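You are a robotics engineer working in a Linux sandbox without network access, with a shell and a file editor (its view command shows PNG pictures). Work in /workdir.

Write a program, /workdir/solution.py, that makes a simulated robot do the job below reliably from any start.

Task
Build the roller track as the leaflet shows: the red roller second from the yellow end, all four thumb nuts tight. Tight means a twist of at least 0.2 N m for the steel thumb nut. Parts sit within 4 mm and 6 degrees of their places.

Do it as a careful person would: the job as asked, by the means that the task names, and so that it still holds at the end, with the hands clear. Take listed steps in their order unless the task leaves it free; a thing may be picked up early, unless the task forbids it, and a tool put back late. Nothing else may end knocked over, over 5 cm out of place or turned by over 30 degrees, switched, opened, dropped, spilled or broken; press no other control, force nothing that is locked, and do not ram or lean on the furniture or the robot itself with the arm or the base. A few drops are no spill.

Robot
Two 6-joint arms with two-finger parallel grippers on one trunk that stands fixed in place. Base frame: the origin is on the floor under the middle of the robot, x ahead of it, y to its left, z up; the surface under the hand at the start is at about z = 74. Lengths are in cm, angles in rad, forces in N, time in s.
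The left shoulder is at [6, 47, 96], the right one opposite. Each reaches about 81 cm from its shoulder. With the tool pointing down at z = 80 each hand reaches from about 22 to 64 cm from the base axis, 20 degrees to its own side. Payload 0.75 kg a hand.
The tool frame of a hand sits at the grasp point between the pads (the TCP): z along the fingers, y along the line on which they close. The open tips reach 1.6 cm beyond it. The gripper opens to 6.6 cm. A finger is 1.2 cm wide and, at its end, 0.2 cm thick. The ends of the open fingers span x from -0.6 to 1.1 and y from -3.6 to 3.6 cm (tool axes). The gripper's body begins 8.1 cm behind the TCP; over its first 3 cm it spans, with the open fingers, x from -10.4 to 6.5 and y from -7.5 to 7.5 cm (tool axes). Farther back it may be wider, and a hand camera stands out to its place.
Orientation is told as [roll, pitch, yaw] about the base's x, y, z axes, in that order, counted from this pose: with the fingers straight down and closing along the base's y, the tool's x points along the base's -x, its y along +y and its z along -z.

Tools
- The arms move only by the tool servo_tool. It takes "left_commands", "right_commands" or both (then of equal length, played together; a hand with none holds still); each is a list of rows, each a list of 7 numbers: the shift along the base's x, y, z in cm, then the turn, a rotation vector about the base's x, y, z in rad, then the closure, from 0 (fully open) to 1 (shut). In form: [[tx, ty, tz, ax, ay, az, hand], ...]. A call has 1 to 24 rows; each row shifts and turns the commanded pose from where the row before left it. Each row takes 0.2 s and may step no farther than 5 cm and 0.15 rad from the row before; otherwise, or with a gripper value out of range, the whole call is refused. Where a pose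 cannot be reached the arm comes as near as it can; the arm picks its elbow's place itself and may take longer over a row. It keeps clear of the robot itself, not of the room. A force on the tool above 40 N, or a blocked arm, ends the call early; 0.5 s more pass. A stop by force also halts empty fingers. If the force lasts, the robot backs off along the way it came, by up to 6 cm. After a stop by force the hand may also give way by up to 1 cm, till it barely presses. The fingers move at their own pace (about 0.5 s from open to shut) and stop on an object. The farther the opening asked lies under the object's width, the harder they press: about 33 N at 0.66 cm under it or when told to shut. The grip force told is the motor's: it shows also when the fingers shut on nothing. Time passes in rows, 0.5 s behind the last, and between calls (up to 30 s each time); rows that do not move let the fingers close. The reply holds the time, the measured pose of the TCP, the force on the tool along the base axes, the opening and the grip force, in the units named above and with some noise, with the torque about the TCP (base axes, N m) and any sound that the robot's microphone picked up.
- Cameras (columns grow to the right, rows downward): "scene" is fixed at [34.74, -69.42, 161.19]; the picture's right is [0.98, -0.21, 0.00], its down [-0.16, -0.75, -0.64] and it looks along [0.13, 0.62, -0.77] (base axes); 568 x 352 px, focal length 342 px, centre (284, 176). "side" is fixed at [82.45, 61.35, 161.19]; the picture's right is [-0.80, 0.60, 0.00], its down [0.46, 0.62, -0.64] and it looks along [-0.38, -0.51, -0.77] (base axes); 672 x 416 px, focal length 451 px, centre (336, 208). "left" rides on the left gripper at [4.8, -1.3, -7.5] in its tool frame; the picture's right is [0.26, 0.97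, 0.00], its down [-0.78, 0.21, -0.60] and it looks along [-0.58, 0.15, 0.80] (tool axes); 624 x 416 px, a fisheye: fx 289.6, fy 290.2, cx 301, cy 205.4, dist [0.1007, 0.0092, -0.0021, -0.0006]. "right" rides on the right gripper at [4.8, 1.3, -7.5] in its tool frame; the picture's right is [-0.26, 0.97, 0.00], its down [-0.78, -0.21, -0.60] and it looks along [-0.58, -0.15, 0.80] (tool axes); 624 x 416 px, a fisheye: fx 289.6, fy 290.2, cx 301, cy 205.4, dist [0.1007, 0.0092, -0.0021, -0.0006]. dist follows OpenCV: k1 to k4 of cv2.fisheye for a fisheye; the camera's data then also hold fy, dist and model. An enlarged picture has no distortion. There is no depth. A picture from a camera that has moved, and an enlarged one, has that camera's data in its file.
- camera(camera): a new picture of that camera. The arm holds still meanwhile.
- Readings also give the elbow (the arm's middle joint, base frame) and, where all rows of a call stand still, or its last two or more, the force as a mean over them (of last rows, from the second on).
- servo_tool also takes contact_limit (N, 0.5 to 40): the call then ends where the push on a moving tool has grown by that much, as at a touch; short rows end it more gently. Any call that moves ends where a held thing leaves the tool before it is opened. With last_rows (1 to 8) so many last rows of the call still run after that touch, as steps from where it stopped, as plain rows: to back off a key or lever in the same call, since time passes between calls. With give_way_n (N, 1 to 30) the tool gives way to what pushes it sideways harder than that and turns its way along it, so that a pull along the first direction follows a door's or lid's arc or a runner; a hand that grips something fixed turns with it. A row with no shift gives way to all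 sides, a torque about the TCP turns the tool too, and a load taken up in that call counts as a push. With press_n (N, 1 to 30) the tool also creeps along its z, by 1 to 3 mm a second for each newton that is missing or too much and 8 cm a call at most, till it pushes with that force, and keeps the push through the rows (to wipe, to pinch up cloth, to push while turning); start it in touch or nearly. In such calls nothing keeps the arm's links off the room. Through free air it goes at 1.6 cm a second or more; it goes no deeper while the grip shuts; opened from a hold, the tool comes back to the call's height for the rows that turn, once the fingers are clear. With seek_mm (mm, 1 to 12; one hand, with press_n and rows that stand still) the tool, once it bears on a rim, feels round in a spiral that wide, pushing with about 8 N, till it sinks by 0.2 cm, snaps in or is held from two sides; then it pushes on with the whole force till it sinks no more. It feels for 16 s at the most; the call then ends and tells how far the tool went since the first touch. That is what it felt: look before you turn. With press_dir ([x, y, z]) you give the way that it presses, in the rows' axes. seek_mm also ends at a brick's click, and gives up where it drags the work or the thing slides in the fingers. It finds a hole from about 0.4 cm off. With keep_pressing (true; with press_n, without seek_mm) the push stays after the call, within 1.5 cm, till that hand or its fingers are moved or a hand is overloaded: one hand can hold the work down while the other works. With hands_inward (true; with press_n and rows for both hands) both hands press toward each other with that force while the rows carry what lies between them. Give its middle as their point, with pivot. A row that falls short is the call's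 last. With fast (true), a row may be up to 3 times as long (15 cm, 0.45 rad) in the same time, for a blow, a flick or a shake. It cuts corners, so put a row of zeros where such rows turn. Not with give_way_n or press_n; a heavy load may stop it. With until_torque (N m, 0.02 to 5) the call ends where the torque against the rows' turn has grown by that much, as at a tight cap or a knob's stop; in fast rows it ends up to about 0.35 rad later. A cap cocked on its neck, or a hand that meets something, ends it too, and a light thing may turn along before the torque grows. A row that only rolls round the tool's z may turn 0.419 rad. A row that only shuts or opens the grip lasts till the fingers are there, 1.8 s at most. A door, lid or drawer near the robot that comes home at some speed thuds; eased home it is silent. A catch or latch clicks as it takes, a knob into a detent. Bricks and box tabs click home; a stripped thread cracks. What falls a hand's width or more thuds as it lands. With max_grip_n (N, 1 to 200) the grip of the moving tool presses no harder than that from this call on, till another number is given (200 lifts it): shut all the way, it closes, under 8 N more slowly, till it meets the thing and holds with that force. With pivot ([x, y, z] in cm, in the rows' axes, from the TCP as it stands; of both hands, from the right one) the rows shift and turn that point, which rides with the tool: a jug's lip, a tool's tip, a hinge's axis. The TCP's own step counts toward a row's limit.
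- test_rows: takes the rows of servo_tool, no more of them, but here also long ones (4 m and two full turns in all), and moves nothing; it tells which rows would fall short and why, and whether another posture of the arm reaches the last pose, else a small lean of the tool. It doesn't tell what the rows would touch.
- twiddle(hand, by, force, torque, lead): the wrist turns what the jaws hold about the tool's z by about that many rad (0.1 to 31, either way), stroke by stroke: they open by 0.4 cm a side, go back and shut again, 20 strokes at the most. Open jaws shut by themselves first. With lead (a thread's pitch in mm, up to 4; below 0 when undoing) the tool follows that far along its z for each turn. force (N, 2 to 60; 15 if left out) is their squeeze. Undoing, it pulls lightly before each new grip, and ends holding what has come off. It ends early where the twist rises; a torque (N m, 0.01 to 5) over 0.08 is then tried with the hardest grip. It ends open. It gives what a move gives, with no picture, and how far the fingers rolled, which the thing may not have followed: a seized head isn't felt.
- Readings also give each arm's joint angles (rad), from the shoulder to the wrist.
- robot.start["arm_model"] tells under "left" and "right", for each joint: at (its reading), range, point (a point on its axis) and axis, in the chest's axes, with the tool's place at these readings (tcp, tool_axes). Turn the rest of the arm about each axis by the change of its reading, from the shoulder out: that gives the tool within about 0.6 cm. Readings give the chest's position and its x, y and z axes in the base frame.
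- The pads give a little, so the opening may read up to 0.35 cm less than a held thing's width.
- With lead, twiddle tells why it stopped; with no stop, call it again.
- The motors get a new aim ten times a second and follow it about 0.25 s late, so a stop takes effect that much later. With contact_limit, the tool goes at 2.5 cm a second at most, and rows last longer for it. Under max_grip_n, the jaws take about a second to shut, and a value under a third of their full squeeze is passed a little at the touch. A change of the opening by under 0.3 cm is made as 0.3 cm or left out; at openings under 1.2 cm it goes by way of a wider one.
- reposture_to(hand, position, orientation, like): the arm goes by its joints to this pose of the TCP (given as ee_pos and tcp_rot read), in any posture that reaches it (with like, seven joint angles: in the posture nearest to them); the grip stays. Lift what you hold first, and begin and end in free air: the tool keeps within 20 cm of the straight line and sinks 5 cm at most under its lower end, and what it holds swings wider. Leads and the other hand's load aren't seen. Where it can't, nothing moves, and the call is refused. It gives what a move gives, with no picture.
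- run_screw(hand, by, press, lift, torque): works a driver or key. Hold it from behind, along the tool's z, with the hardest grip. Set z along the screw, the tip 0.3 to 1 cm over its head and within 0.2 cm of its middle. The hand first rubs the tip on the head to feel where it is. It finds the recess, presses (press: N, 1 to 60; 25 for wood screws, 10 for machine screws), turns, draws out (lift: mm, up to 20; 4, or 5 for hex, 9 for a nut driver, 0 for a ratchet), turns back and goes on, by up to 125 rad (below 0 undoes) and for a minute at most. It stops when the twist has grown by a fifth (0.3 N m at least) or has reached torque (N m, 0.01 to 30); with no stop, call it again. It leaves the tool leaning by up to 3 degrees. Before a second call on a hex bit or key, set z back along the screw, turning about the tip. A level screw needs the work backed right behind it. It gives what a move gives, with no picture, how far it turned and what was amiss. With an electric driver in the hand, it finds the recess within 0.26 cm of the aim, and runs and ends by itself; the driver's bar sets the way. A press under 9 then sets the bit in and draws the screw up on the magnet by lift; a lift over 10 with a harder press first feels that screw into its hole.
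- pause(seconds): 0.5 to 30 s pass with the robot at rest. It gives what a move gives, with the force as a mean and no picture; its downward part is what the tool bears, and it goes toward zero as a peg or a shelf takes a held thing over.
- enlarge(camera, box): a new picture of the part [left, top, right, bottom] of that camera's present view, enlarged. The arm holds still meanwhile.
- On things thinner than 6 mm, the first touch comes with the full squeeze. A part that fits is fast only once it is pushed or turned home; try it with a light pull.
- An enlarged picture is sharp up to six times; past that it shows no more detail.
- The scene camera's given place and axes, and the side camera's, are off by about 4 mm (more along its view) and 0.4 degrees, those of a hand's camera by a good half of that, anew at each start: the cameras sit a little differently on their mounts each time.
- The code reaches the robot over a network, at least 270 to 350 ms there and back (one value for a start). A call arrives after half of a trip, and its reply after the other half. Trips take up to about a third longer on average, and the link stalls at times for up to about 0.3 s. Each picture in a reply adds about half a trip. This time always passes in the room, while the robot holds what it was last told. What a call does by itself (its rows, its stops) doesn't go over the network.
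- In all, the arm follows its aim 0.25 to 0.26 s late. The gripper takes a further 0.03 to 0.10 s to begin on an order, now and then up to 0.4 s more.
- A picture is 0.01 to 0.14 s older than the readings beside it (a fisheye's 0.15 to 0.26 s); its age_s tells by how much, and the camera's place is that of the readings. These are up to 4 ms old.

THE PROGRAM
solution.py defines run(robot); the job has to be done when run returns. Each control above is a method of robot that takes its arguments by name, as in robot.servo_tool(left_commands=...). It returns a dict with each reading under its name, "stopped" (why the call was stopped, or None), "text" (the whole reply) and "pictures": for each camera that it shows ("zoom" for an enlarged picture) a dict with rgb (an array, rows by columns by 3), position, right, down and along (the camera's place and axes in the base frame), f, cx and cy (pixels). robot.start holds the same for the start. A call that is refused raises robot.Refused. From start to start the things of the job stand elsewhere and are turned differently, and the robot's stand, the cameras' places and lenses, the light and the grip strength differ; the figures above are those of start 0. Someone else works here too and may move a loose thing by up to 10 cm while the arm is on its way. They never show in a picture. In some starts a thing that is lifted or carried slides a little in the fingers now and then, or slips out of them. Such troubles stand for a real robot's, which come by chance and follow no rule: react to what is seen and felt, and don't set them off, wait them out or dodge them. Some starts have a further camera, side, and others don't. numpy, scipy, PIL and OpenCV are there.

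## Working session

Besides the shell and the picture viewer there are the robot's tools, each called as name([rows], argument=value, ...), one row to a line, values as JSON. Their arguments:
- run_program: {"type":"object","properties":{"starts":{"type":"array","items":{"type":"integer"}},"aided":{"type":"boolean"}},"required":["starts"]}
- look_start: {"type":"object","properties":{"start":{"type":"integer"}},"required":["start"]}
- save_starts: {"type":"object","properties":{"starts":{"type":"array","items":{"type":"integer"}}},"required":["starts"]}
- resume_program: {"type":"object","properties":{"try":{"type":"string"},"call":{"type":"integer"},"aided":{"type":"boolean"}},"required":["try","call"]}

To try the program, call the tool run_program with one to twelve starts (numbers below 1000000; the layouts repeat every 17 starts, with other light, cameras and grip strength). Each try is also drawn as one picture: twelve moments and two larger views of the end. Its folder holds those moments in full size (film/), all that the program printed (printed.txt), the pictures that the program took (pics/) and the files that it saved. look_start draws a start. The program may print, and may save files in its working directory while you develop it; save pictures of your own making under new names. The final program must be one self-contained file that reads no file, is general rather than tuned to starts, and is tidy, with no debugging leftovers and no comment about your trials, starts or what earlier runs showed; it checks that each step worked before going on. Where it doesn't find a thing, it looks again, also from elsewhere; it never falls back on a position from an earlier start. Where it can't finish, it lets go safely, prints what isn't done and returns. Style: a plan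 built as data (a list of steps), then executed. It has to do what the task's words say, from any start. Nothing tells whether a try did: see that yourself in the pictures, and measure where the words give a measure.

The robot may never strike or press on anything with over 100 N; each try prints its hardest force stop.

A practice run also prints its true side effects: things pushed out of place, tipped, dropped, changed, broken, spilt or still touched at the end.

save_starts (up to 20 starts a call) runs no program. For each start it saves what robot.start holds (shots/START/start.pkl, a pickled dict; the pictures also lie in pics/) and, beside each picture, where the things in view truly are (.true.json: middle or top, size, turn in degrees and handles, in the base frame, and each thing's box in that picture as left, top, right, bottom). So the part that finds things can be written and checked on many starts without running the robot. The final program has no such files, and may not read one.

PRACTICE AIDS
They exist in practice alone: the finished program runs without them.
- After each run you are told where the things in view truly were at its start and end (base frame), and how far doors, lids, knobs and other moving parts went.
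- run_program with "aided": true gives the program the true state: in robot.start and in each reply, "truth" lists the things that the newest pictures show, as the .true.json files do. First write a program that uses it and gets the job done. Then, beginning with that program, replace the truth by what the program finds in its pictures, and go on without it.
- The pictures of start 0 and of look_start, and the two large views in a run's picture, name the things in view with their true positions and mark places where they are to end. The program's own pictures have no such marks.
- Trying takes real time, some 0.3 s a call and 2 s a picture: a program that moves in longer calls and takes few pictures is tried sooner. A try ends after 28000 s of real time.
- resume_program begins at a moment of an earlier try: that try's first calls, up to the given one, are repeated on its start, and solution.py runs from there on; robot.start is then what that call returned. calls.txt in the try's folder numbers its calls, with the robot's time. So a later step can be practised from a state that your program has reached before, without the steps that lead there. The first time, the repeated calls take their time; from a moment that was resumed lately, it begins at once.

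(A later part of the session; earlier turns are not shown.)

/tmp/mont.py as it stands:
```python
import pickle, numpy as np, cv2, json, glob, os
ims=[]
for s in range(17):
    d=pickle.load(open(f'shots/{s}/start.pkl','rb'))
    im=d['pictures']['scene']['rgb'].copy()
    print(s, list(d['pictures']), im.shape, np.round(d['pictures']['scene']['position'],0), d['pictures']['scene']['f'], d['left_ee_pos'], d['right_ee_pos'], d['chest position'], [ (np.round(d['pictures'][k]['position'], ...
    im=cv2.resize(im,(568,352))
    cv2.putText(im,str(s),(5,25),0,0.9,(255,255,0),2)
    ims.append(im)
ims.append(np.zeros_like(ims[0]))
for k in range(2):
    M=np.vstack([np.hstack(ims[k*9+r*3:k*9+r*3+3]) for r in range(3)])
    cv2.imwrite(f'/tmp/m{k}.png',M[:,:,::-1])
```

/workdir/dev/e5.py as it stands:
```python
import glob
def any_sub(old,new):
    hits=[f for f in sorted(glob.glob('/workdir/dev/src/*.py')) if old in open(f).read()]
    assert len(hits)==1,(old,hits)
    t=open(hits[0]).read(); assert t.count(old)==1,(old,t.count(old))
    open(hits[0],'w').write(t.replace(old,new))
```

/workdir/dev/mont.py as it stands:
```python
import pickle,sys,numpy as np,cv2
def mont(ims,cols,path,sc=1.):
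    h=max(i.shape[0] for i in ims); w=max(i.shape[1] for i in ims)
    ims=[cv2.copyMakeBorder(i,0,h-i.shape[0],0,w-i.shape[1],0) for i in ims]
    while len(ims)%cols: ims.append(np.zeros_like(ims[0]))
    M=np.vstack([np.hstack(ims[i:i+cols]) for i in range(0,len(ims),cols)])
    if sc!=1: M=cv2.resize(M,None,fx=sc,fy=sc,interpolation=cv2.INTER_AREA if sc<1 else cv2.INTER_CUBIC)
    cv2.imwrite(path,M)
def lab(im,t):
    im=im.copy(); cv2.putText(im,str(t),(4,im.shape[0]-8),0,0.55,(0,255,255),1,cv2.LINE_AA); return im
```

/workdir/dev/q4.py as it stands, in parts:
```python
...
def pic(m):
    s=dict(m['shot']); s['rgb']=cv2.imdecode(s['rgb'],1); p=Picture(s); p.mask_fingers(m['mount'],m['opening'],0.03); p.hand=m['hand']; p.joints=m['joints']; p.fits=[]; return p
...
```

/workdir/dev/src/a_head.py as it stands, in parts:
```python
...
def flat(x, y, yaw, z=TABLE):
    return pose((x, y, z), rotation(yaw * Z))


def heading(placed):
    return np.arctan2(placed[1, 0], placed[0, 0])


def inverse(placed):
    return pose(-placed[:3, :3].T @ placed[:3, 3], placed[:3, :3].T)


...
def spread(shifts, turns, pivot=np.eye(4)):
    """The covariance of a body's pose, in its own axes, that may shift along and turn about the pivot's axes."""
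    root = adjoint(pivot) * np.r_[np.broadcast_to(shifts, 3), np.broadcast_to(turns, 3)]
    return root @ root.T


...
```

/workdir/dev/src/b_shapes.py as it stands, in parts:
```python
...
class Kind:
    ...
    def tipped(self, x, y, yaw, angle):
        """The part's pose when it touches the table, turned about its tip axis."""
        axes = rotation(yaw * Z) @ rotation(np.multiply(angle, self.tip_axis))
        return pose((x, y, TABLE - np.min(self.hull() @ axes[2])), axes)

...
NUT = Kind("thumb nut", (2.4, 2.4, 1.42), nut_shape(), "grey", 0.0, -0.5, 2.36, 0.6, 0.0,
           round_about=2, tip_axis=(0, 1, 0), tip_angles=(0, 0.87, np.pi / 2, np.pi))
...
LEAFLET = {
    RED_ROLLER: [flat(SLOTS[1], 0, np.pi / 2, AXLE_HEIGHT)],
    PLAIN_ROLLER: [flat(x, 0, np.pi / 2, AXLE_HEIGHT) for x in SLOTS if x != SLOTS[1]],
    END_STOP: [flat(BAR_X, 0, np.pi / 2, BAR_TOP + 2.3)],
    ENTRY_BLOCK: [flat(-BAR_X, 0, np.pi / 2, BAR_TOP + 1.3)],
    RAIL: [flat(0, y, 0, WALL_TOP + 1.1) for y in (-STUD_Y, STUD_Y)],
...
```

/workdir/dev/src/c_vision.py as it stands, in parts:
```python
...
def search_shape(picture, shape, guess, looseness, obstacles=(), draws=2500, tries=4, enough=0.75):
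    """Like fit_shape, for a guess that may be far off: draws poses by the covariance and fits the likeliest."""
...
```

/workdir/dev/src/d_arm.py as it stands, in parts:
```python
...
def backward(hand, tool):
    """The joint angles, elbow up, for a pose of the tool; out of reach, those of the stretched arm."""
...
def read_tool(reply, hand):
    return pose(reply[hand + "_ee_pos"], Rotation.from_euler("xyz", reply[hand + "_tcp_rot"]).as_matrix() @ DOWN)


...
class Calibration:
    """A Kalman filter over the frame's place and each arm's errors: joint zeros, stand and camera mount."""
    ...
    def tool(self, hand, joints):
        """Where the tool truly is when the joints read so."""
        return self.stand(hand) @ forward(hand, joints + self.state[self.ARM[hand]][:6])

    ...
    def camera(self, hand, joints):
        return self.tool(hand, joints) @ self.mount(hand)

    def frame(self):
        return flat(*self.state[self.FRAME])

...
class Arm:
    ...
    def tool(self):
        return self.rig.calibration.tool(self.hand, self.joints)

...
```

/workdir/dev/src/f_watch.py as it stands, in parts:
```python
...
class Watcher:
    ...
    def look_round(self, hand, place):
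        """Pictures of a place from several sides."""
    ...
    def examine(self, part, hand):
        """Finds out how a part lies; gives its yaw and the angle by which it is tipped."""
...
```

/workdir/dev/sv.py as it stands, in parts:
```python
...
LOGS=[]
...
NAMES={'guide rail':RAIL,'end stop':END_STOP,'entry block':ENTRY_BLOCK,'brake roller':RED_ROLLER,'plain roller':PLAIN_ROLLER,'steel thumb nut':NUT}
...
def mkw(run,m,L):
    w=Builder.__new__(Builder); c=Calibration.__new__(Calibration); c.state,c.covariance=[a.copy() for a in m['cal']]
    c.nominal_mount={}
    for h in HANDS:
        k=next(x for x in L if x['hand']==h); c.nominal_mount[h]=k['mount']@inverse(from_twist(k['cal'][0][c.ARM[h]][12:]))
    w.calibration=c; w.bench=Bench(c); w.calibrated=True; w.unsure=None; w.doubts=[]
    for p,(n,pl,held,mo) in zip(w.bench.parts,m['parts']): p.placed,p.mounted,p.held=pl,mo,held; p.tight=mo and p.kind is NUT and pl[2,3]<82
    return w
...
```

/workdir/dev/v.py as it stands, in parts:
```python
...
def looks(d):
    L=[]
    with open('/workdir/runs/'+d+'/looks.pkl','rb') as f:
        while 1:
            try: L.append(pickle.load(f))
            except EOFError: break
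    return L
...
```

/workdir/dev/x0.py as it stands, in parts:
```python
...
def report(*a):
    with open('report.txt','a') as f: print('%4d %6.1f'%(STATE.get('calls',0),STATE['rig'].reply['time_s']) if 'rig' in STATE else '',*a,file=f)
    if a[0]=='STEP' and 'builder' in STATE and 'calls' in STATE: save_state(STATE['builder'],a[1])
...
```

```bash
cd /workdir/dev; cat > t30.py <<'E'
import numpy as np,glob
for f in sorted(glob.glob('/workdir/runs/027_*/rolls.txt')):
    R=[l.split() for l in open(f)]
    for h in ('left','right'):
        A=np.array([[float(x) for x in r[2:]] for r in R if r[1]==h])
        if not len(A): continue
        S=A[A[:,0]==3]; k,b=np.polyfit(S[:,3],S[:,4],1); res=S[:,4]-k*S[:,3]-b
        F=A[(A[:,0]==0)&(A[:,7]==0)]; fw=F[F[:,2]>2]; bw=F[F[:,2]<-2]
        print(f[-19:-10],h,'k %.2f b %.3f res %.3f | fw lag %.4f tq %.3f bw lag %.4f tq %.3f | maxlag %.4f grip %.1f'%(k,b,res.std(),fw[:,3].mean(),fw[:,4].mean(),bw[:,3].mean(),bw[:,4].mean(),S[:,3].max(),S[:,6].mean()))
E
python t30.py; grep -A16 "^[0-9]* [a-z]* 0 0.36363636363636354 -0.5000" ../runs/027_start430/rolls.txt | awk '{print $1,$2,$3,$5,$6,$7,$8,$9}' | head -70
```

```text
start1000 left k 9.36 b -0.023 res 0.022 | fw lag 0.0086 tq 0.062 bw lag -0.0093 tq 0.012 | maxlag 0.0438 grip 32.3
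start1000 right k 9.58 b -0.029 res 0.028 | fw lag 0.0087 tq 0.005 bw lag -0.0070 tq 0.004 | maxlag 0.0449 grip 32.9
start1004 left k 7.75 b 0.034 res 0.034 | fw lag 0.0097 tq 0.034 bw lag -0.0081 tq -0.013 | maxlag 0.0452 grip 32.9
start1004 right k 9.18 b -0.037 res 0.020 | fw lag 0.0072 tq 0.035 bw lag -0.0089 tq -0.006 | maxlag 0.0501 grip 33.1
start1005 left k 9.09 b -0.021 res 0.026 | fw lag 0.0097 tq 0.051 bw lag -0.0031 tq -0.001 | maxlag 0.0482 grip 32.9
start1005 right k 8.48 b -0.004 res 0.024 | fw lag 0.0092 tq 0.004 bw lag -0.0061 tq 0.004 | maxlag 0.0406 grip 33.0
_start430 left k 8.11 b 0.014 res 0.036 | fw lag 0.0114 tq 0.039 bw lag -0.0043 tq -0.001 | maxlag 0.0431 grip 24.0
_start430 right k 5.96 b 0.071 res 0.046 | fw lag 0.0038 tq 0.027 bw lag -0.0094 tq -0.002 | maxlag 0.0398 grip 24.0
_start431 left k 7.16 b 0.048 res 0.037 | fw lag 0.0078 tq 0.036 bw lag -0.0069 tq 0.002 | maxlag 0.0400 grip 33.0
_start431 right k 8.10 b 0.002 res 0.032 | fw lag 0.0065 tq 0.022 bw lag -0.0094 tq -0.003 | maxlag 0.0463 grip 33.0
_start432 left k 8.09 b 0.024 res 0.037 | fw lag 0.0042 tq 0.042 bw lag -0.0092 tq 0.008 | maxlag 0.0435 grip 23.9
_start432 right k 7.14 b 0.021 res 0.035 | fw lag 0.0114 tq 0.023 bw lag -0.0044 tq 0.013 | maxlag 0.0416 grip 24.1
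_start433 left k 8.91 b 0.009 res 0.027 | fw lag 0.0097 tq 0.060 bw lag -0.0103 tq -0.020 | maxlag 0.0431 grip 33.2
_start433 right k 8.98 b -0.037 res 0.033 | fw lag 0.0047 tq 0.019 bw lag -0.0087 tq 0.002 | maxlag 0.0502 grip 32.9
_start434 left k 7.12 b 0.042 res 0.027 | fw lag 0.0077 tq 0.053 bw lag -0.0078 tq -0.009 | maxlag 0.0453 grip 32.9
_start434 right k 12.16 b -0.123 res 0.036 | fw lag 0.0088 tq 0.026 bw lag -0.0054 tq 0.000 | maxlag 0.0462 grip 33.0
_start435 left k 7.34 b 0.023 res 0.053 | fw lag 0.0115 tq 0.038 bw lag -0.0030 tq -0.005 | maxlag 0.0412 grip 29.1
_start435 right k 9.88 b -0.062 res 0.029 | fw lag 0.0082 tq 0.026 bw lag -0.0057 tq 0.002 | maxlag 0.0508 grip 29.2
_start436 left k 8.46 b 0.002 res 0.024 | fw lag 0.0075 tq 0.029 bw lag -0.0093 tq -0.008 | maxlag 0.0503 grip 33.0
_start436 right k 7.49 b 0.045 res 0.029 | fw lag 0.0078 tq 0.037 bw lag -0.0076 tq -0.002 | maxlag 0.0411 grip 32.8
_start437 left k 8.22 b 0.012 res 0.036 | fw lag 0.0115 tq 0.036 bw lag -0.0037 tq 0.026 | maxlag 0.0478 grip 33.0
_start437 right k 8.11 b 0.004 res 0.044 | fw lag 0.0101 tq 0.041 bw lag -0.0051 tq 0.005 | maxlag 0.0418 grip 33.0
600 left 0 -0.5000 0.0043 0.01 4.18 0.1
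605 left 3 -0.4400 0.0089 0.04 2.36 23.9
606 left 3 -0.3800 0.0109 0.13 2.35 24.0
607 left 3 -0.3200 0.0203 0.18 2.35 23.8
608 left 3 -0.2600 0.0309 0.25 2.35 24.1
609 left 3 -0.2000 0.0255 0.33 2.35 23.7
610 left 3 -0.1400 0.0431 0.39 2.35 24.5
643 left 0 -2.7000 -0.0066 0.02 4.2 0.1
647 left 0 2.7000 0.0081 0.08 2.35 23.6
648 left 0 -2.7000 -0.0044 -0.01 4.23 0.0
649 left 0 2.7000 0.0118 0.07 2.36 24.3
650 left 0 -2.7000 -0.0030 0.01 4.17 0.0
651 left 0 2.7000 0.0099 0.01 2.4 23.6
652 left 0 -2.7000 -0.0059 -0.02 4.2 0.0
653 left 0 2.7000 0.0119 0.02 2.35 23.8
654 left 0 -2.7000 -0.0078 -0.03 4.15 0.0
657 left 0 2.7000 0.0071 0.0 2.33 23.6
--       
671 left 0 -0.5000 0.0053 0.01 4.23 0.0
678 left 3 -0.4400 0.0144 0.05 2.36 23.6
679 left 3 -0.3800 0.0133 0.07 2.35 24.0
680 left 3 -0.3200 0.0192 0.14 2.35 23.8
681 left 3 -0.2600 0.0280 0.25 2.35 24.0
682 left 3 -0.2000 0.0332 0.27 2.36 24.1
683 left 3 -0.1400 0.0294 0.27 2.38 24.3
684 left 3 -0.0800 0.0281 0.25 2.4 24.1
685 left 3 -0.0200 0.0219 0.22 2.4 24.4
686 left 3 0.0400 0.0171 0.13 2.4 24.0
687 left 3 0.1000 0.0105 0.09 2.38 24.1
688 left 3 0.1600 0.0061 0.12 2.35 23.8
689 left 3 0.2200 0.0126 0.12 2.35 24.2
693 left 0 -0.5000 -0.0075 -0.04 4.23 0.0
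699 left 3 -0.4400 0.0125 0.15 2.38 24.0
700 left 3 -0.3800 0.0122 0.07 2.36 23.9
701 left 3 -0.3200 0.0169 0.16 2.35 23.9
702 left 3 -0.2600 0.0276 0.22 2.35 24.2
703 left 3 -0.2000 0.0357 0.3 2.35 23.4
704 left 3 -0.1400 0.0315 0.26 2.36 24.3
705 left 3 -0.0800 0.0236 0.21 2.38 24.0
706 left 3 -0.0200 0.0280 0.21 2.4 24.0
707 left 3 0.0400 0.0192 0.19 2.4 23.6
708 left 3 0.1000 0.0116 0.16 2.4 23.9
709 left 3 0.1600 0.0087 0.09 2.36 23.6
710 left 3 0.2200 0.0132 0.13 2.35 23.6
714 left 0 -0.5000 -0.0014 -0.03 4.15 0.1
717 left 3 -0.4400 0.0217 0.14 2.4 24.1
718 left 3 -0.3800 0.0130 0.15 2.38 24.3
719 left 3 -0.3200 0.0113 0.11 2.35 23.8
720 left 3 -0.2600 0.0201 0.15 2.35 24.0
721 left 3 -0.2000 0.0361 0.25 2.33 23.3
722 left 3 -0.1400 0.0390 0.33 2.35 24.1
723 left 3 -0.0800 0.0348 0.34 2.35 24.5
752 right 0 -2.7000 -0.0097 0.02 4.15 0.1
757 right 0 2.7000 0.0017 0.03 2.35 24.1
758 right 0 -2.7000 -0.0113 -0.07 4.23 0.1
759 right 0 2.7000 0.0045 -0.03 2.4 23.9
760 right 0 -2.7000 -0.0116 -0.05 4.18 0.1
761 right 0 2.7000 0.0019 0.01 2.4 24.3
762 right 0 -2.7000 -0.0077 0.02 4.18 0.1
763 right 0 2.7000 -0.0018 -0.03 2.33 24.3
764 right 0 -2.7000 -0.0097 -0.05 4.23 0.1
--       
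781 right 0 -0.5000 0.0030 0.02 4.23 0.1
787 right 3 -0.4400 0.0228 0.19 2.4 23.8
788 right 3 -0.3800 0.0159 0.14 2.4 23.9
789 right 3 -0.3200 0.0207 0.16 2.38 24.2
790 right 3 -0.2600 0.0104 0.15 2.36 23.5
791 right 3 -0.2000 0.0207 0.2 2.35 23.8
792 right 3 -0.1400 0.0346 0.29 2.35 24.1
793 right 3 -0.0800 0.0321 0.21 2.35 23.6
```

```bash
cd /workdir/dev; cat q4.py | head -40; cat ld.py; cat x0.py | head -56; grep -n "examine" ../runs/0{19,20,22,23,27}_*/report.txt | cut -c1-130
```

```text
from ld import *
from v import looks
def pic(m):
    s=dict(m['shot']); s['rgb']=cv2.imdecode(s['rgb'],1); p=Picture(s); p.mask_fingers(m['mount'],m['opening'],0.03); p.hand=m['hand']; p.joints=m['joints']; p.fits=[]; return p
def nut2(rd=1.2,zd=-0.2,rc=0.62,top=0.71,bot=-0.71):
    shape = Shape()
    shape.ring(top * Z, Z, rd-0.03, "rim", ANY, count=48)
    shape.ring(top * Z, Z, 0.3, "hole", LIGHT, count=24)
    shape.rod((zd+0.1) * Z, (top-0.15) * Z, rd,gap=.15)
    shape.ring(zd * Z, -Z, rd-0.03, "rim", ANY, count=36)
    shape.rod((bot+.08) * Z, (zd-0.08) * Z, rc,gap=.12)
    shape.ring(bot * Z, -Z, rc, "rim", ANY, count=24)
    shape.ring(bot * Z, -Z, 0.3, "hole", LIGHT, count=16)
    shape.boxes+=[((-0.83, -0.83, zd), (0.83, 0.83, top)),((-1.1, -0.45, zd), (1.1, 0.45, top)),((-.45, -1.1, zd), (.45, 1.1, top)),((-.45,-.45,bot),(.45,.45,zd))]
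    return shape
if __name__=='__main__':
    L={m['call']:m for m in looks('017_start202')}; ims=[]
    for c in (210,300):
        m=L[c]; p=pic(m); V=inverse(m['camera']); best=None
        for yaw in np.arange(0,6.28,.52):
            g=V@flat(26.2,-3.9,yaw,75.22)@pose(axes=rotation(np.pi/2*Y))
            f=search_shape(p,nut2(),g,spread((.1,.5,.5),(.25,.02,.001)))
            if best is None or f.quality>best.quality: best=f
        print(best.quality,best.count,m['camera']@best.placed)
        for sh in (None,nut2()):
            im=draw(p,sh,best.placed,sc=8); u=(p.project(best.placed[:3,3])*8).astype(int); ims.append(im[u[1]-300:u[1]+300,u[0]-300:u[0]+300])
    mont(ims,2,'/tmp/v.png',0.9)
import glob,pickle,sys,time
for f in sorted(glob.glob('/workdir/dev/src/*.py')): exec(compile(open(f).read(),f,'exec'))
from mont import *
np.set_printoptions(precision=2,suppress=True,linewidth=200)
def draw(p,shape,T,obst=(),sc=1,im=None,col=(255,0,255)):
    if im is None:
        im=np.clip(p.rgb,0,255).astype(np.uint8)[:,:,::-1].copy(); 
        im=cv2.resize(im,None,fx=sc,fy=sc,interpolation=cv2.INTER_CUBIC)
        cs,_=cv2.findContours(cv2.resize(p.blind,None,fx=sc,fy=sc,interpolation=0),cv2.RETR_LIST,cv2.CHAIN_APPROX_SIMPLE); cv2.drawContours(im,cs,-1,(0,200,0),1)
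    if shape is not None:
        o=Outline(p,shape,T,obst)
        for u in o.pixels: cv2.circle(im,tuple(np.round(((u+.5)*sc-.5)*16).astype(int)),9,col,-1,cv2.LINE_AA,4)
    return im
def plot(series,w=900,h=260,title=''):
    im=np.full((h,w,3),255,np.uint8); lo=min(np.min(s) for s in series); hi=max(np.max(s) for s in series)+1e-9
    for s,c in zip(series,[(0,0,0),(0,0,255),(255,0,0),(0,160,0),(200,0,200),(0,150,200)]):
        P=np.c_[np.linspace(30,w-10,len(s)),h-15-(np.array(s)-lo)/(hi-lo)*(h-30)].astype(np.int32); cv2.polylines(im,[P],False,c,1,cv2.LINE_AA)
        for p in P: cv2.circle(im,tuple(p),2,c,-1)
    cv2.putText(im,'%.1f %s'%(hi,title),(0,12),0,.45,(0,0,0)); cv2.putText(im,'%.1f'%lo,(0,h-3),0,.45,(0,0,0)); return im


import pickle, time, os, json, traceback
np.set_printoptions(precision=1,suppress=True,linewidth=200)
STATE={}
def report(*a):
    with open('report.txt','a') as f: print('%4d %6.1f'%(STATE.get('calls',0),STATE['rig'].reply['time_s']) if 'rig' in STATE else '',*a,file=f)
    if a[0]=='STEP' and 'builder' in STATE and 'calls' in STATE: save_state(STATE['builder'],a[1])
_call=Rig.call
def call2(self,tool,**k):
    STATE['rig']=self
    r=_call(self,tool,**k); self.last=r; STATE['calls']=STATE.get('calls',0)+1
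    extra=[l for l in r['text'].split('\n') if l and not l.startswith(('left_','right_','chest','time','stops so far','left joints allow','right joints allow'))]
    if extra and tool not in('camera','enlarge'): report('NOTE',' | '.join(extra))
    return r
Rig.call=call2
_look=Arm.look
def flush():
    if 'pic' in STATE:
        p,meta=STATE.pop('pic'); meta['fits']=[(Outline(p,s,T,o).pixels.astype(np.float32),T) for s,T,o in p.fits]
        with open('looks.pkl','ab') as f: pickle.dump(meta,f)
def look2(self):
    flush(); p=_look(self); c=self.rig.calibration; shot=dict(self.rig.last['pictures'][self.hand]); b=STATE.get('builder')
    shot['rgb']=cv2.imencode('.png',shot['rgb'])[1]
    STATE['pic']=p,dict(call=STATE['calls'],hand=self.hand,shot=shot,joints=p.joints,camera=c.camera(self.hand,p.joints),mount=c.mount(self.hand),opening=self.opening,truth=self.rig.last.get('truth'),frame=c.frame(),cal=(c.state.copy(),c.covariance.copy()),parts=[(q.kind.name,b.bench.place_of(q),q.held,q.mounted) for q in b.bench.parts] if b else [])
    return p
Arm.look=look2
def save_state(b,tag):
    S=dict(cal=b.calibration.__dict__,calibrated=b.calibrated,arms={h:(a.lead,a.closure,a.command) for h,a in b.rig.arms.items()},bench={k:v for k,v in b.bench.__dict__.items() if k not in('parts','calibration')},parts=[{**p.__dict__,'kind':p.kind.name,'holder':p.holder and p.holder.hand} for p in b.bench.parts],unsure=b.unsure and b.bench.parts.index(b.unsure),doubts=b.doubts,calls=STATE['calls'],reply={k:v for k,v in b.rig.reply.items() if k!='pictures'},tag=tag)
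    import zlib
    open(f'state_{STATE["calls"]:04d}.pkl','wb').write(zlib.compress(pickle.dumps(S)))
def load_state(robot,blob):
    import zlib
    S=pickle.loads(zlib.decompress(blob)); b=Builder.__new__(Builder); c=Calibration.__new__(Calibration); c.__dict__=S['cal']
    b.calibration=c; b.calibrated=S['calibrated']; b.rig=Rig.__new__(Rig); b.rig.robot=robot; b.rig.reply=S['reply']; b.rig.calibration=c; b.rig.arms={h:Arm(b.rig,h) for h in HANDS}
    for h,a in b.rig.arms.items(): a.lead,a.closure,a.command=S['arms'][h]
    b.bench=Bench(c); b.bench.__dict__.update(S['bench'])
    for p,q in zip(b.bench.parts,S['parts']): p.__dict__.update({**q,'kind':p.kind,'holder':b.rig.arms.get(q['holder'])})
    b.unsure=None if S.get('unsure') is None else b.bench.parts[S['unsure']]; b.doubts=S.get('doubts',[])
    STATE.update(calls=S['calls'],builder=b,rig=b.rig,tag=S['tag']); return b
_init=Builder.__init__
def init2(self,robot): _init(self,robot); STATE['builder']=self
Builder.__init__=init2
_run=run
def run(robot):
    t0=time.time()
    try:
        if 'BLOB' in globals():
            b=load_state(robot,BLOB()); plan=build_plan(b); i=[s.title for s in plan].index(STATE['tag']) if STATE['tag']!='free the hands' else None
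            if 'test' in globals(): test(b)
            else:
                f=work_through(plan[i:]) if i is not None else 1
                work_through([Step("free the hands", b.free_hands)])
                if f: print(execute(plan,b))
        else: _run(robot)
    except Exception: report(traceback.format_exc()); print(traceback.format_exc()[-600:])
../runs/020_start201/report.txt:42:  46   97.0   examine thumb nut {0: np.float64(0.81), 0.87: np.float64(0.29), 1.570796326794896
../runs/020_start201/report.txt:50:  73  151.3   examine thumb nut {0: np.float64(0.81), 0.87: np.float64(0.3), 1.5707963267948966
../runs/020_start201/report.txt:58:  99  205.6   examine thumb nut {0: np.float64(0.82), 0.87: np.float64(0.32), 1.570796326794896
../runs/020_start201/report.txt:60: 108  237.9   examine thumb nut {0: np.float64(0.81), 0.87: np.float64(0.28), 1.570796326794896
../runs/020_start201/report.txt:63: 117  269.7   examine thumb nut {0: np.float64(0.77), 0.87: np.float64(0.29), 1.570796326794896
../runs/020_start201/report.txt:71: 143  325.8   examine thumb nut {0: np.float64(0.8), 0.87: np.float64(0.29), 1.5707963267948966
../runs/020_start201/report.txt:73: 152  358.2   examine thumb nut {0: np.float64(0.77), 0.87: np.float64(0.27), 1.570796326794896
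../runs/020_start201/report.txt:81: 179  419.8   examine entry block {0: np.float64(0.34), 1.5707963267948966: np.float64(0.82)}
../runs/020_start201/report.txt:83: 188  448.4   examine entry block {0: np.float64(0.35), 1.5707963267948966: np.float64(0.73)}
../runs/020_start201/report.txt:89: 214  501.5   examine entry block {0: np.float64(0.83), 1.5707963267948966: np.float64(0.39)}
../runs/020_start201/report.txt:97: 242  563.6   examine rail {0: np.float64(0.86), 1.5707963267948966: np.float64(0.82)}
../runs/020_start201/report.txt:99: 251  592.0   examine rail {0: np.float64(0.86), 1.5707963267948966: np.float64(0.81)}
../runs/020_start202/report.txt:42:  46   98.9   examine thumb nut {0: np.float64(0.8), 0.87: np.float64(0.32), 1.5707963267948966
../runs/020_start202/report.txt:50:  71  153.2   examine thumb nut {0: np.float64(0.8), 0.87: np.float64(0.33), 1.5707963267948966
../runs/020_start202/report.txt:58:  96  206.8   examine thumb nut {0: np.float64(0.81), 0.87: np.float64(0.31), 1.570796326794896
../runs/020_start202/report.txt:60: 105  239.2   examine thumb nut {0: np.float64(0.8), 0.87: np.float64(0.34), 1.5707963267948966
../runs/020_start202/report.txt:63: 115  273.4   examine thumb nut {0: np.float64(0.82), 0.87: np.float64(0.33), 1.570796326794896
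../runs/020_start202/report.txt:71: 144  332.4   examine thumb nut {0: np.float64(0.83), 0.87: np.float64(0.33), 1.570796326794896
../runs/020_start202/report.txt:73: 153  365.4   examine thumb nut {0: np.float64(0.83), 0.87: np.float64(0.35), 1.570796326794896
../runs/020_start202/report.txt:81: 182  429.9   examine entry block {0: np.float64(0.33), 1.5707963267948966: np.float64(0.87)}
../runs/020_start202/report.txt:83: 191  459.2   examine entry block {0: np.float64(0.31), 1.5707963267948966: np.float64(0.9)}
../runs/020_start202/report.txt:89: 217  516.2   examine entry block {0: np.float64(0.89), 1.5707963267948966: np.float64(0.39)}
../runs/020_start202/report.txt:97: 244  577.5   examine rail {0: np.float64(0.05), 1.5707963267948966: np.float64(0.04)}
../runs/020_start202/report.txt:100: 253  606.6   examine rail {0: np.float64(0.04), 1.5707963267948966: np.float64(0.05)}
../runs/020_start202/report.txt:106:    yaw, angle = self.examine(part, hand)
../runs/020_start202/report.txt:108:  File "solution.py", line 1353, in examine
../runs/020_start203/report.txt:42:  46   99.7   examine thumb nut {0: np.float64(0.78), 0.87: np.float64(0.3), 1.5707963267948966
../runs/020_start203/report.txt:50:  71  157.5   examine thumb nut {0: np.float64(0.8), 0.87: np.float64(0.3), 1.5707963267948966:
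../runs/020_start203/report.txt:58:  95  211.3   examine thumb nut {0: np.float64(0.82), 0.87: np.float64(0.33), 1.570796326794896
../runs/020_start203/report.txt:60: 104  244.2   examine thumb nut {0: np.float64(0.81), 0.87: np.float64(0.31), 1.570796326794896
../runs/020_start203/report.txt:63: 113  277.7   examine thumb nut {0: np.float64(0.8), 0.87: np.float64(0.32), 1.5707963267948966
../runs/020_start203/report.txt:71: 139  333.2   examine thumb nut {0: np.float64(0.81), 0.87: np.float64(0.32), 1.570796326794896
../runs/020_start203/report.txt:73: 148  366.1   examine thumb nut {0: np.float64(0.79), 0.87: np.float64(0.31), 1.570796326794896
../runs/020_start204/report.txt:42:  46   97.5   examine thumb nut {0: np.float64(0.81), 0.87: np.float64(0.33), 1.570796326794896
../runs/020_start204/report.txt:50:  72  156.3   examine thumb nut {0: np.float64(0.2), 0.87: np.float64(0.37), 1.5707963267948966
../runs/020_start204/report.txt:58:  96  213.2   examine thumb nut {0: np.float64(0.44), 0.87: np.float64(0.28), 1.570796326794896
../runs/020_start204/report.txt:60: 105  245.4   examine thumb nut {0: np.float64(0.52), 0.87: np.float64(0.31), 1.570796326794896
../runs/020_start204/report.txt:63: 114  278.0   examine thumb nut {0: np.float64(0.79), 0.87: np.float64(0.29), 1.570796326794896
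../runs/020_start204/report.txt:71: 140  334.7   examine thumb nut {0: np.float64(0.8), 0.87: np.float64(0.32), 1.5707963267948966
../runs/020_start204/report.txt:73: 149  367.0   examine thumb nut {0: np.float64(0.8), 0.87: np.float64(0.3), 1.5707963267948966:
../runs/020_start204/report.txt:81: 176  425.9   examine entry block {0: np.float64(0.35), 1.5707963267948966: np.float64(0.83)}
../runs/020_start204/report.txt:83: 185  454.5   examine entry block {0: np.float64(0.37), 1.5707963267948966: np.float64(0.81)}
../runs/020_start204/report.txt:89: 211  511.0   examine entry block {0: np.float64(0.91), 1.5707963267948966: np.float64(0.37)}
../runs/020_start204/report.txt:97: 239  572.7   examine rail {0: np.float64(0.87), 1.5707963267948966: np.float64(0.81)}
../runs/020_start204/report.txt:99: 248  601.5   examine rail {0: np.float64(0.88), 1.5707963267948966: np.float64(0.82)}
../runs/022_start408/report.txt:460: 556  949.9   examine entry block ['-0.07', '0.86']
../runs/022_start408/report.txt:466: 581 1004.5   examine entry block ['0.95', '0.43']
../runs/023_start417/report.txt:580: 878 1618.3   examine thumb nut ['0.56', '0.37', '0.34', '0.59']
../runs/023_start417/report.txt:586: 903 1672.5   examine thumb nut ['-0.10', '0.34', '0.51', '0.00']
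../runs/023_start417/report.txt:592: 930 1732.8   examine thumb nut ['0.20', '0.35', '0.54', '0.00']
../runs/023_start417/report.txt:598: 955 1790.5   examine thumb nut ['0.17', '0.34', '0.53', '0.00']
../runs/023_start417/report.txt:604: 981 1848.8   examine thumb nut ['0.00', '0.37', '0.55', '0.32']
../runs/023_start417/report.txt:642:1070 2005.9   examine thumb nut ['0.14', '0.32', '0.47', '0.00']
../runs/023_start417/report.txt:648:1095 2062.6   examine thumb nut ['0.10', '0.34', '0.53', '0.25']
../runs/023_start417/report.txt:654:1119 2118.1   examine thumb nut ['0.15', '0.36', '0.56', '0.00']
../runs/023_start417/report.txt:660:1143 2174.0   examine thumb nut ['0.00', '0.34', '0.54', '0.26']
../runs/023_start417/report.txt:666:1169 2231.9   examine thumb nut ['0.00', '0.35', '0.55', '0.24']
../runs/023_start417/report.txt:720:1253 2381.9   examine thumb nut ['0.12', '0.34', '0.53', '0.00']
../runs/023_start417/report.txt:726:1278 2439.1   examine thumb nut ['0.00', '0.36', '0.52', '0.25']
../runs/023_start417/report.txt:732:1304 2497.1   examine thumb nut ['0.05', '0.32', '0.55', '0.28']
../runs/023_start417/report.txt:738:1329 2554.9   examine thumb nut ['0.07', '0.34', '0.53', '0.23']
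../runs/023_start417/report.txt:744:1353 2611.7   examine thumb nut ['0.14', '0.36', '0.53', '0.25']
../runs/023_start424/report.txt:478: 706 1226.0   examine thumb nut ['0.00', '0.41', '0.54', '0.00']
../runs/023_start424/report.txt:484: 732 1284.5   examine thumb nut ['0.80', '0.32', '0.32', '0.20']
../runs/027_start1006/report.txt:549: 628 1049.4   examine entry block ['-0.23', '0.21']
../runs/027_start1006/report.txt:630: 694 1171.1   examine entry block ['-0.22', '0.22']
../runs/027_start1006/report.txt:711: 760 1294.4   examine entry block ['-0.24', '0.20']
../runs/027_start1006/report.txt:792: 826 1417.7   examine entry block ['-0.22', '0.18']
../runs/027_start1006/report.txt:873: 892 1542.7   examine entry block ['-0.23', '0.20']
../runs/027_start437/report.txt:151: 143  280.2   examine rail ['0.50', '0.80']
../runs/027_start437/report.txt:197: 185  368.5   examine rail ['0.50', '0.80']
../runs/027_start437/report.txt:246: 236  471.8   examine rail ['0.50', '0.80']
../runs/027_start437/report.txt:252: 264  530.8   examine rail ['0.55', '0.93']
../runs/027_start437/report.txt:258: 292  600.4   examine rail ['0.96', '0.77']
```

```bash
cd /workdir/dev; cat > t31.py <<'E'
from sv import *
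for d in sorted(glob.glob('/workdir/runs/02[1237]_*')):
    if not os.path.exists(d+'/report.txt'): continue
    lines=open(d+'/report.txt').read().split('\n')
    for l in lines:
        if 'TROUBLE' in l and 'left the tool' in l and 'free the' not in l:
            c=int(l.split()[0]); f=d+'/state_%04d.pkl'%c
            try: S=pickle.loads(zlib.decompress(open(f,'rb').read()))
            except Exception as e: print(d[-12:],c,'nostate'); continue
            p=[p for p in S['parts'] if p['held'] is not None]
            if not p: continue
            p=p[0]; c_=Calibration.__new__(Calibration); c_.__dict__=S['cal']; h=p['holder']
            T=c_.tool(h,backward(h,read_tool(S['reply'],h)))@p['held']; F=inverse(c_.frame())@T
            print(d[-12:],c,l.split('TROUBLE')[1].split(' a move')[0].ljust(30),l.split('stopped in ')[1][:6],'in frame',F[:3,3].round(1),'yaw',round(np.degrees(heading(F))))
E
sed -i '1a import os' t31.py; python t31.py
```

```text
021_start308 194  lay each thumb nut ready      row 11 in frame [  1.4 -14.8   2.9] yaw 101
021_start309 172  lay each thumb nut ready      row 7  in frame [-27.9  14.2   2.2] yaw -82
021_start309 378  mount plain roller 3          row 5  in frame [-18.1 -21.8   3.9] yaw 74
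021_start312 828  mount thumb nut 3             row 12 in frame [10.4 -9.1 13.8] yaw 150
021_start312 866  mount thumb nut 3             row 11 in frame [10.  -8.8 13.4] yaw 0
021_start312 904  mount thumb nut 3             row 12 in frame [10.  -8.7 13.6] yaw 0
021_start315 130  lay each rail ready           row 13 in frame [-47.2 -12.5   3.3] yaw -85
021_start315 838  mount thumb nut 2             row 6  in frame [-10.1   8.5  10.9] yaw 0
021_start316 262  mount plain roller 2          row 9  in frame [24.8 22.1  6.8] yaw 91
021_start317 48  lay each rail ready           row 7  in frame [  5.1 -23.4   5.1] yaw 170
021_start317 228  lay each thumb nut ready      row 7  in frame [ 14.9 -16.2   2.5] yaw 96
021_start317 888  mount thumb nut 3             row 6  in frame [25.7  5.1  2.6] yaw 95
022_start408 433  mount entry block 1           row 9  in frame [-21.8  -1.    8.8] yaw -111
022_start408 642  mount rail 2                  row 8  in frame [-55.6  13.2   4.9] yaw 98
022_start408 992  mount thumb nut 4             row 6  in frame [26.3 -3.7  2.5] yaw 89
022_start414 90  lay each end stop ready       row 11 in frame [-24.  -11.5   9. ] yaw 169
022_start414 306  mount red roller 1            row 8  in frame [-17.9  16.8   9.3] yaw 91
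023_start417 88  lay each end stop ready       row 11 in frame [-15.3 -17.5   4.4] yaw -171
023_start417 547  mount thumb nut 1             row 9  in frame [-37.2   1.6   2.5] yaw 76
023_start417 733  mount thumb nut 3             row 11 in frame [22.2 -0.   8.4] yaw 104
023_start424 633  mount thumb nut 2             row 7  in frame [-41.4  12.2   2.9] yaw 87
023_start424 742  mount thumb nut 2             row 6  in frame [-39.7  14.1   3.2] yaw 18
27_start1005 379  mount plain roller 4          row 6  in frame [-40.2  18.1   5.2] yaw 93
27_start1006 120  lay each entry block ready    row 12 in frame [22.1 23.6  6.5] yaw 13
27_start1006 505  mount entry block 1           row 12 in frame [-29.4  -6.7   3.9] yaw -82
027_start431 169  lay each thumb nut ready      row 8  in frame [ 18.1 -16.2   2.5] yaw 87
027_start431 660  mount thumb nut 2             row 13 in frame [-40.3  -1.3   2.5] yaw 80
027_start432 152  lay each thumb nut ready      row 6  in frame [ 30.1 -20.5   2.5] yaw 94
027_start435 486  mount thumb nut 1             row 5  in frame [-31.5   2.4   2.4] yaw 86
027_start437 70  lay each rail ready           row 11 in frame [ 10.2 -12.4  11.4] yaw 174
027_start437 195  lay each rail ready           row 7  in frame [  4.8 -18.1   6.5] yaw 172
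027_start437 399  lay each thumb nut ready      row 11 in frame [  9.4 -17.3   2.1] yaw 95
027_start437 590  mount plain roller 3          row 12 in frame [11.4 17.7 11.5] yaw 101
```

```bash
cd /workdir/dev; cp -r src old/src8; cat > p.py <<'E'
from e5 import any_sub
any_sub('''        """Finds out how a part lies; gives its yaw and the angle by which it is tipped."""
        pictures = self.look_round(hand, part.placed[:3, 3])
        kind, views = part.kind, [inverse(self.camera(picture)) for picture in pictures]
        options = []
        for angle in kind.tip_angles:
            yaws = np.arange(12) * np.pi / 6 if kind is NUT and 0 < angle < np.pi else [heading(part.placed)]
            for yaw, (picture, view) in itertools.product(yaws, zip(pictures, views)):
                guess = kind.tipped(*part.placed[:2, 3], yaw, angle)
                level = inverse(guess) @ flat(*guess[:2, 3], yaw, guess[2, 3])
                looseness = spread((0.6, 0.6, 0.12), (0.01, 0.01, 0.2 if len(yaws) > 1 else 0.03), level)
                fit = search_shape(picture, kind.shape, view @ guess, looseness, draws=800, tries=2)
                options.append((fit.quality, angle, inverse(view) @ fit.placed))
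''','''        """Finds out how a part lies, maybe with one end propped up; gives its yaw and the angle it is tipped by."""
        pictures = self.look_round(hand, part.placed[:3, 3])
        kind, views = part.kind, [inverse(self.camera(picture)) for picture in pictures]
        options, reach = [], kind.size[0] / 2
        for angle in kind.tip_angles:
            if kind is NUT:
                yaws = np.arange(12 if 0 < angle < np.pi else 1) * np.pi / 6
                shifts, turns = (0.6, 0.6, 0.12), (0.01, 0.01, 0.2 if len(yaws) > 1 else 0.03)
            else:
                yaws = heading(part.placed) + np.linspace(-2, 2, 5) / reach
                shifts, turns = (0.8, 0.6, 0.25), (0.01, 0.25 / reach, 0.5 / reach)
            for yaw, (picture, view) in itertools.product(yaws, zip(pictures, views)):
                guess = kind.tipped(*part.placed[:2, 3], yaw, angle)
                looseness = spread(shifts, turns, inverse(guess) @ flat(*guess[:2, 3], yaw, guess[2, 3]))
                fit = search_shape(picture, kind.shape, view @ guess, looseness, draws=800, tries=2)
                options.append((fit.quality, angle, inverse(view) @ fit.placed))
''')
E
python p.py; cat > t32.py <<'E'
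from sv import *
import os
def one(run,call):
    L=looks(run); ms=[m for m in L if m['call']<=call][-4:]; m=ms[-1]; w=mkw('',m,L)
    line=[l for l in open('/workdir/runs/'+run+'/report.txt') if 'examine' in l and int(l.split()[0])==call][0]
    kind=next(k for k in LEAFLET if k.name in line); cam=np.mean([x['camera'][:2,3] for x in ms],axis=0)
    part=min([p for p in w.bench.parts if p.kind is kind and not p.mounted],key=lambda p:np.linalg.norm(p.placed[:2,3]-cam))
    P=[pic(x) for x in ms]; w.look_round=lambda *a:P; LOGS.clear(); t0=time.time(); g=part.placed.copy()
    T=[t for t in m['truth'] if NAMES.get(t['name']) is kind]; t=min(T,key=lambda t:np.linalg.norm(np.array(t['centre'])-g[:3,3])) if T else {'centre':0,'yaw':0,'tilt':0}
    try: r=w.examine(part,'left')
    except Trouble as e: r=e
    print(run,call,LOGS[-1],'guess',g[:3,3],round(np.degrees(heading(g))),'->',r if isinstance(r,Exception) else np.degrees(r),part.placed[:3,3],'truth',t['centre'],t['yaw'],t['tilt'],'%.0fs'%(time.time()-t0),flush=True)
if __name__=='__main__':
  for run,calls in (('027_start1006',(628,694,760,826)),('027_start437',(143,236,264,292)),('022_start408',(556,581)),('020_start202',(182,217,244)),('023_start424',(706,732))):
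    for c in calls: one(run,c)
E
python t32.py
```

```text
027_start1006 628   examine entry block ['0.04', '0.45'] guess [ 40.  -32.   75.3] 25 -> the entry block is not where it was [ 40.  -32.   75.3] truth [40.1, -32.2, 75.4] 107.0 104 4s
027_start1006 694   examine entry block ['0.01', '0.44'] guess [ 40.  -32.   75.3] 25 -> the entry block is not where it was [ 40.  -32.   75.3] truth [40.1, -32.2, 75.4] 107.0 104 3s
027_start1006 760   examine entry block ['0.03', '0.46'] guess [ 40.  -32.   75.3] 25 -> the entry block is not where it was [ 40.  -32.   75.3] truth [40.1, -32.2, 75.4] 107.0 104 3s
027_start1006 826   examine entry block ['0.01', '0.47'] guess [ 40.  -32.   75.3] 25 -> the entry block is not where it was [ 40.  -32.   75.3] truth [40.1, -32.2, 75.4] 107.0 104 3s
027_start437 143   examine rail ['0.50', '0.80'] guess [30.42 -3.76 75.01] 73 -> [72.82 90.  ] [30.41 -3.7  75.1 ] truth [30.4, -3.6, 75.1] -107.0 90 4s
027_start437 236   examine rail ['0.50', '0.80'] guess [30.56 -4.14 74.97] 73 -> [72.76 90.  ] [30.43 -4.06 75.1 ] truth [30.4, -4.0, 75.1] -107.0 90 4s
027_start437 264   examine rail ['0.55', '0.93'] guess [30.5  -3.92 75.1 ] 103 -> [102.7  90. ] [30.6 -3.9 75.1] truth [30.5, -3.8, 75.1] -77.0 90 4s
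027_start437 292   examine rail ['0.96', '0.77'] guess [ 34.66 -37.45  75.6 ] -107 -> [-105.09    0.  ] [ 35.92 -37.94  75.1 ] truth [36.1, -37.8, 75.1] 75.0 180 4s
022_start408 556   examine entry block ['-0.02', '0.86'] guess [37.25 24.25 75.3 ] 135 -> [133.29  90.  ] [37.51 24.54 75.1 ] truth [37.1, 24.9, 75.1] 46.0 90 3s
022_start408 581   examine entry block ['0.96', '0.54'] guess [40.66 34.22 75.75] 163 -> [163.27   0.  ] [40.42 32.74 75.3 ] truth [39.9, 33.1, 75.3] 73.0 180 3sTraceback (most recent call last):
  File "/workdir/dev/t32.py", line 15, in <module>
    for c in calls: one(run,c)
                    ~~~^^^^^^^
  File "/workdir/dev/t32.py", line 5, in one
    line=[l for l in open('/workdir/runs/'+run+'/report.txt') if 'examine' in l and int(l.split()[0])==call][0]
                                                                                    ~~~^^^^^^^^^^^^^^
ValueError: invalid literal for int() with base 10: 'yaw,'
```

```bash
cd /workdir/dev; cat > p.py <<'E'
from e5 import any_sub
any_sub("shifts, turns = (0.8, 0.6, 0.25), (0.01, 0.25 / reach, 0.5 / reach)","shifts, turns = (0.8, 0.6, 0.25), (0.12, 0.25 / reach, 0.5 / reach)")
any_sub("maybe with one end propped up;","maybe propped up a little;")
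E
python p.py; sed -i "s/if 'examine' in l and/if '  examine ' in l and l.split()[0].isdigit() and/" t32.py; python t32.py
```

```text
027_start1006 628   examine entry block ['0.01', '0.78'] guess [ 40.  -32.   75.3] 25 -> [17.41 90.  ] [ 40.14 -32.02  75.1 ] truth [40.1, -32.2, 75.4] 107.0 104 3s
027_start1006 694   examine entry block ['0.01', '0.78'] guess [ 40.  -32.   75.3] 25 -> [16.98 90.  ] [ 40.21 -31.98  75.1 ] truth [40.1, -32.2, 75.4] 107.0 104 3s
027_start1006 760   examine entry block ['0.05', '0.76'] guess [ 40.  -32.   75.3] 25 -> [17.35 90.  ] [ 40.17 -32.02  75.1 ] truth [40.1, -32.2, 75.4] 107.0 104 3s
027_start1006 826   examine entry block ['0.01', '0.77'] guess [ 40.  -32.   75.3] 25 -> [17.5 90. ] [ 40.19 -32.03  75.1 ] truth [40.1, -32.2, 75.4] 107.0 104 3s
027_start437 143   examine rail ['0.50', '0.80'] guess [30.42 -3.76 75.01] 73 -> [72.84 90.  ] [30.4  -3.73 75.1 ] truth [30.4, -3.6, 75.1] -107.0 90 4s
027_start437 236   examine rail ['0.50', '0.80'] guess [30.56 -4.14 74.97] 73 -> [72.76 90.  ] [30.43 -4.06 75.1 ] truth [30.4, -4.0, 75.1] -107.0 90 4s
027_start437 264   examine rail ['0.55', '0.92'] guess [30.5  -3.92 75.1 ] 103 -> [102.8  90. ] [30.56 -3.93 75.1 ] truth [30.5, -3.8, 75.1] -77.0 90 3s
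027_start437 292   examine rail ['0.96', '0.77'] guess [ 34.66 -37.45  75.6 ] -107 -> [-105.09    0.  ] [ 35.92 -37.94  75.1 ] truth [36.1, -37.8, 75.1] 75.0 180 4s
022_start408 556   examine entry block ['-0.03', '0.86'] guess [37.25 24.25 75.3 ] 135 -> [133.88  90.  ] [37.52 24.59 75.1 ] truth [37.1, 24.9, 75.1] 46.0 90 3s
022_start408 581   examine entry block ['0.96', '0.51'] guess [40.66 34.22 75.75] 163 -> [163.25   0.  ] [40.42 32.74 75.3 ] truth [39.9, 33.1, 75.3] 73.0 180 3s
020_start202 182   examine entry block ['0.00', '0.88'] guess [37.84 29.86 75.63] -60 -> [-59.19  90.  ] [37.09 29.25 75.1 ] truth [36.7, 29.5, 75.1] -154.0 90 3s
020_start202 217   examine entry block ['0.89', '0.48'] guess [39.07 29.7  75.66] 120 -> [118.52   0.  ] [37.97 29.12 75.3 ] truth [37.6, 29.4, 75.3] -150.0 0 2s
020_start202 244   examine rail ['-0.12', '0.15'] guess [28.38 14.41 75.58] 148 -> the rail is not where it was [28.38 14.41 75.58] truth [28.8, 16.9, 76.6] -16.0 86 3s
023_start424 706   examine thumb nut ['0.00', '0.41', '0.54', '0.00'] guess [44.17 41.97 74.7 ] 0 -> [-71.41  90.  ] [44.07 41.36 75.22] truth [44.8, 41.1, 75.3] 20.0 90 8s
023_start424 732   examine thumb nut ['0.79', '0.32', '0.32', '0.00'] guess [44.49 41.46 75.07] -71 -> [-0.  0.] [44.37 41.76 74.71] truth [45.0, 41.5, 74.7] 2.0 0 5s
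```

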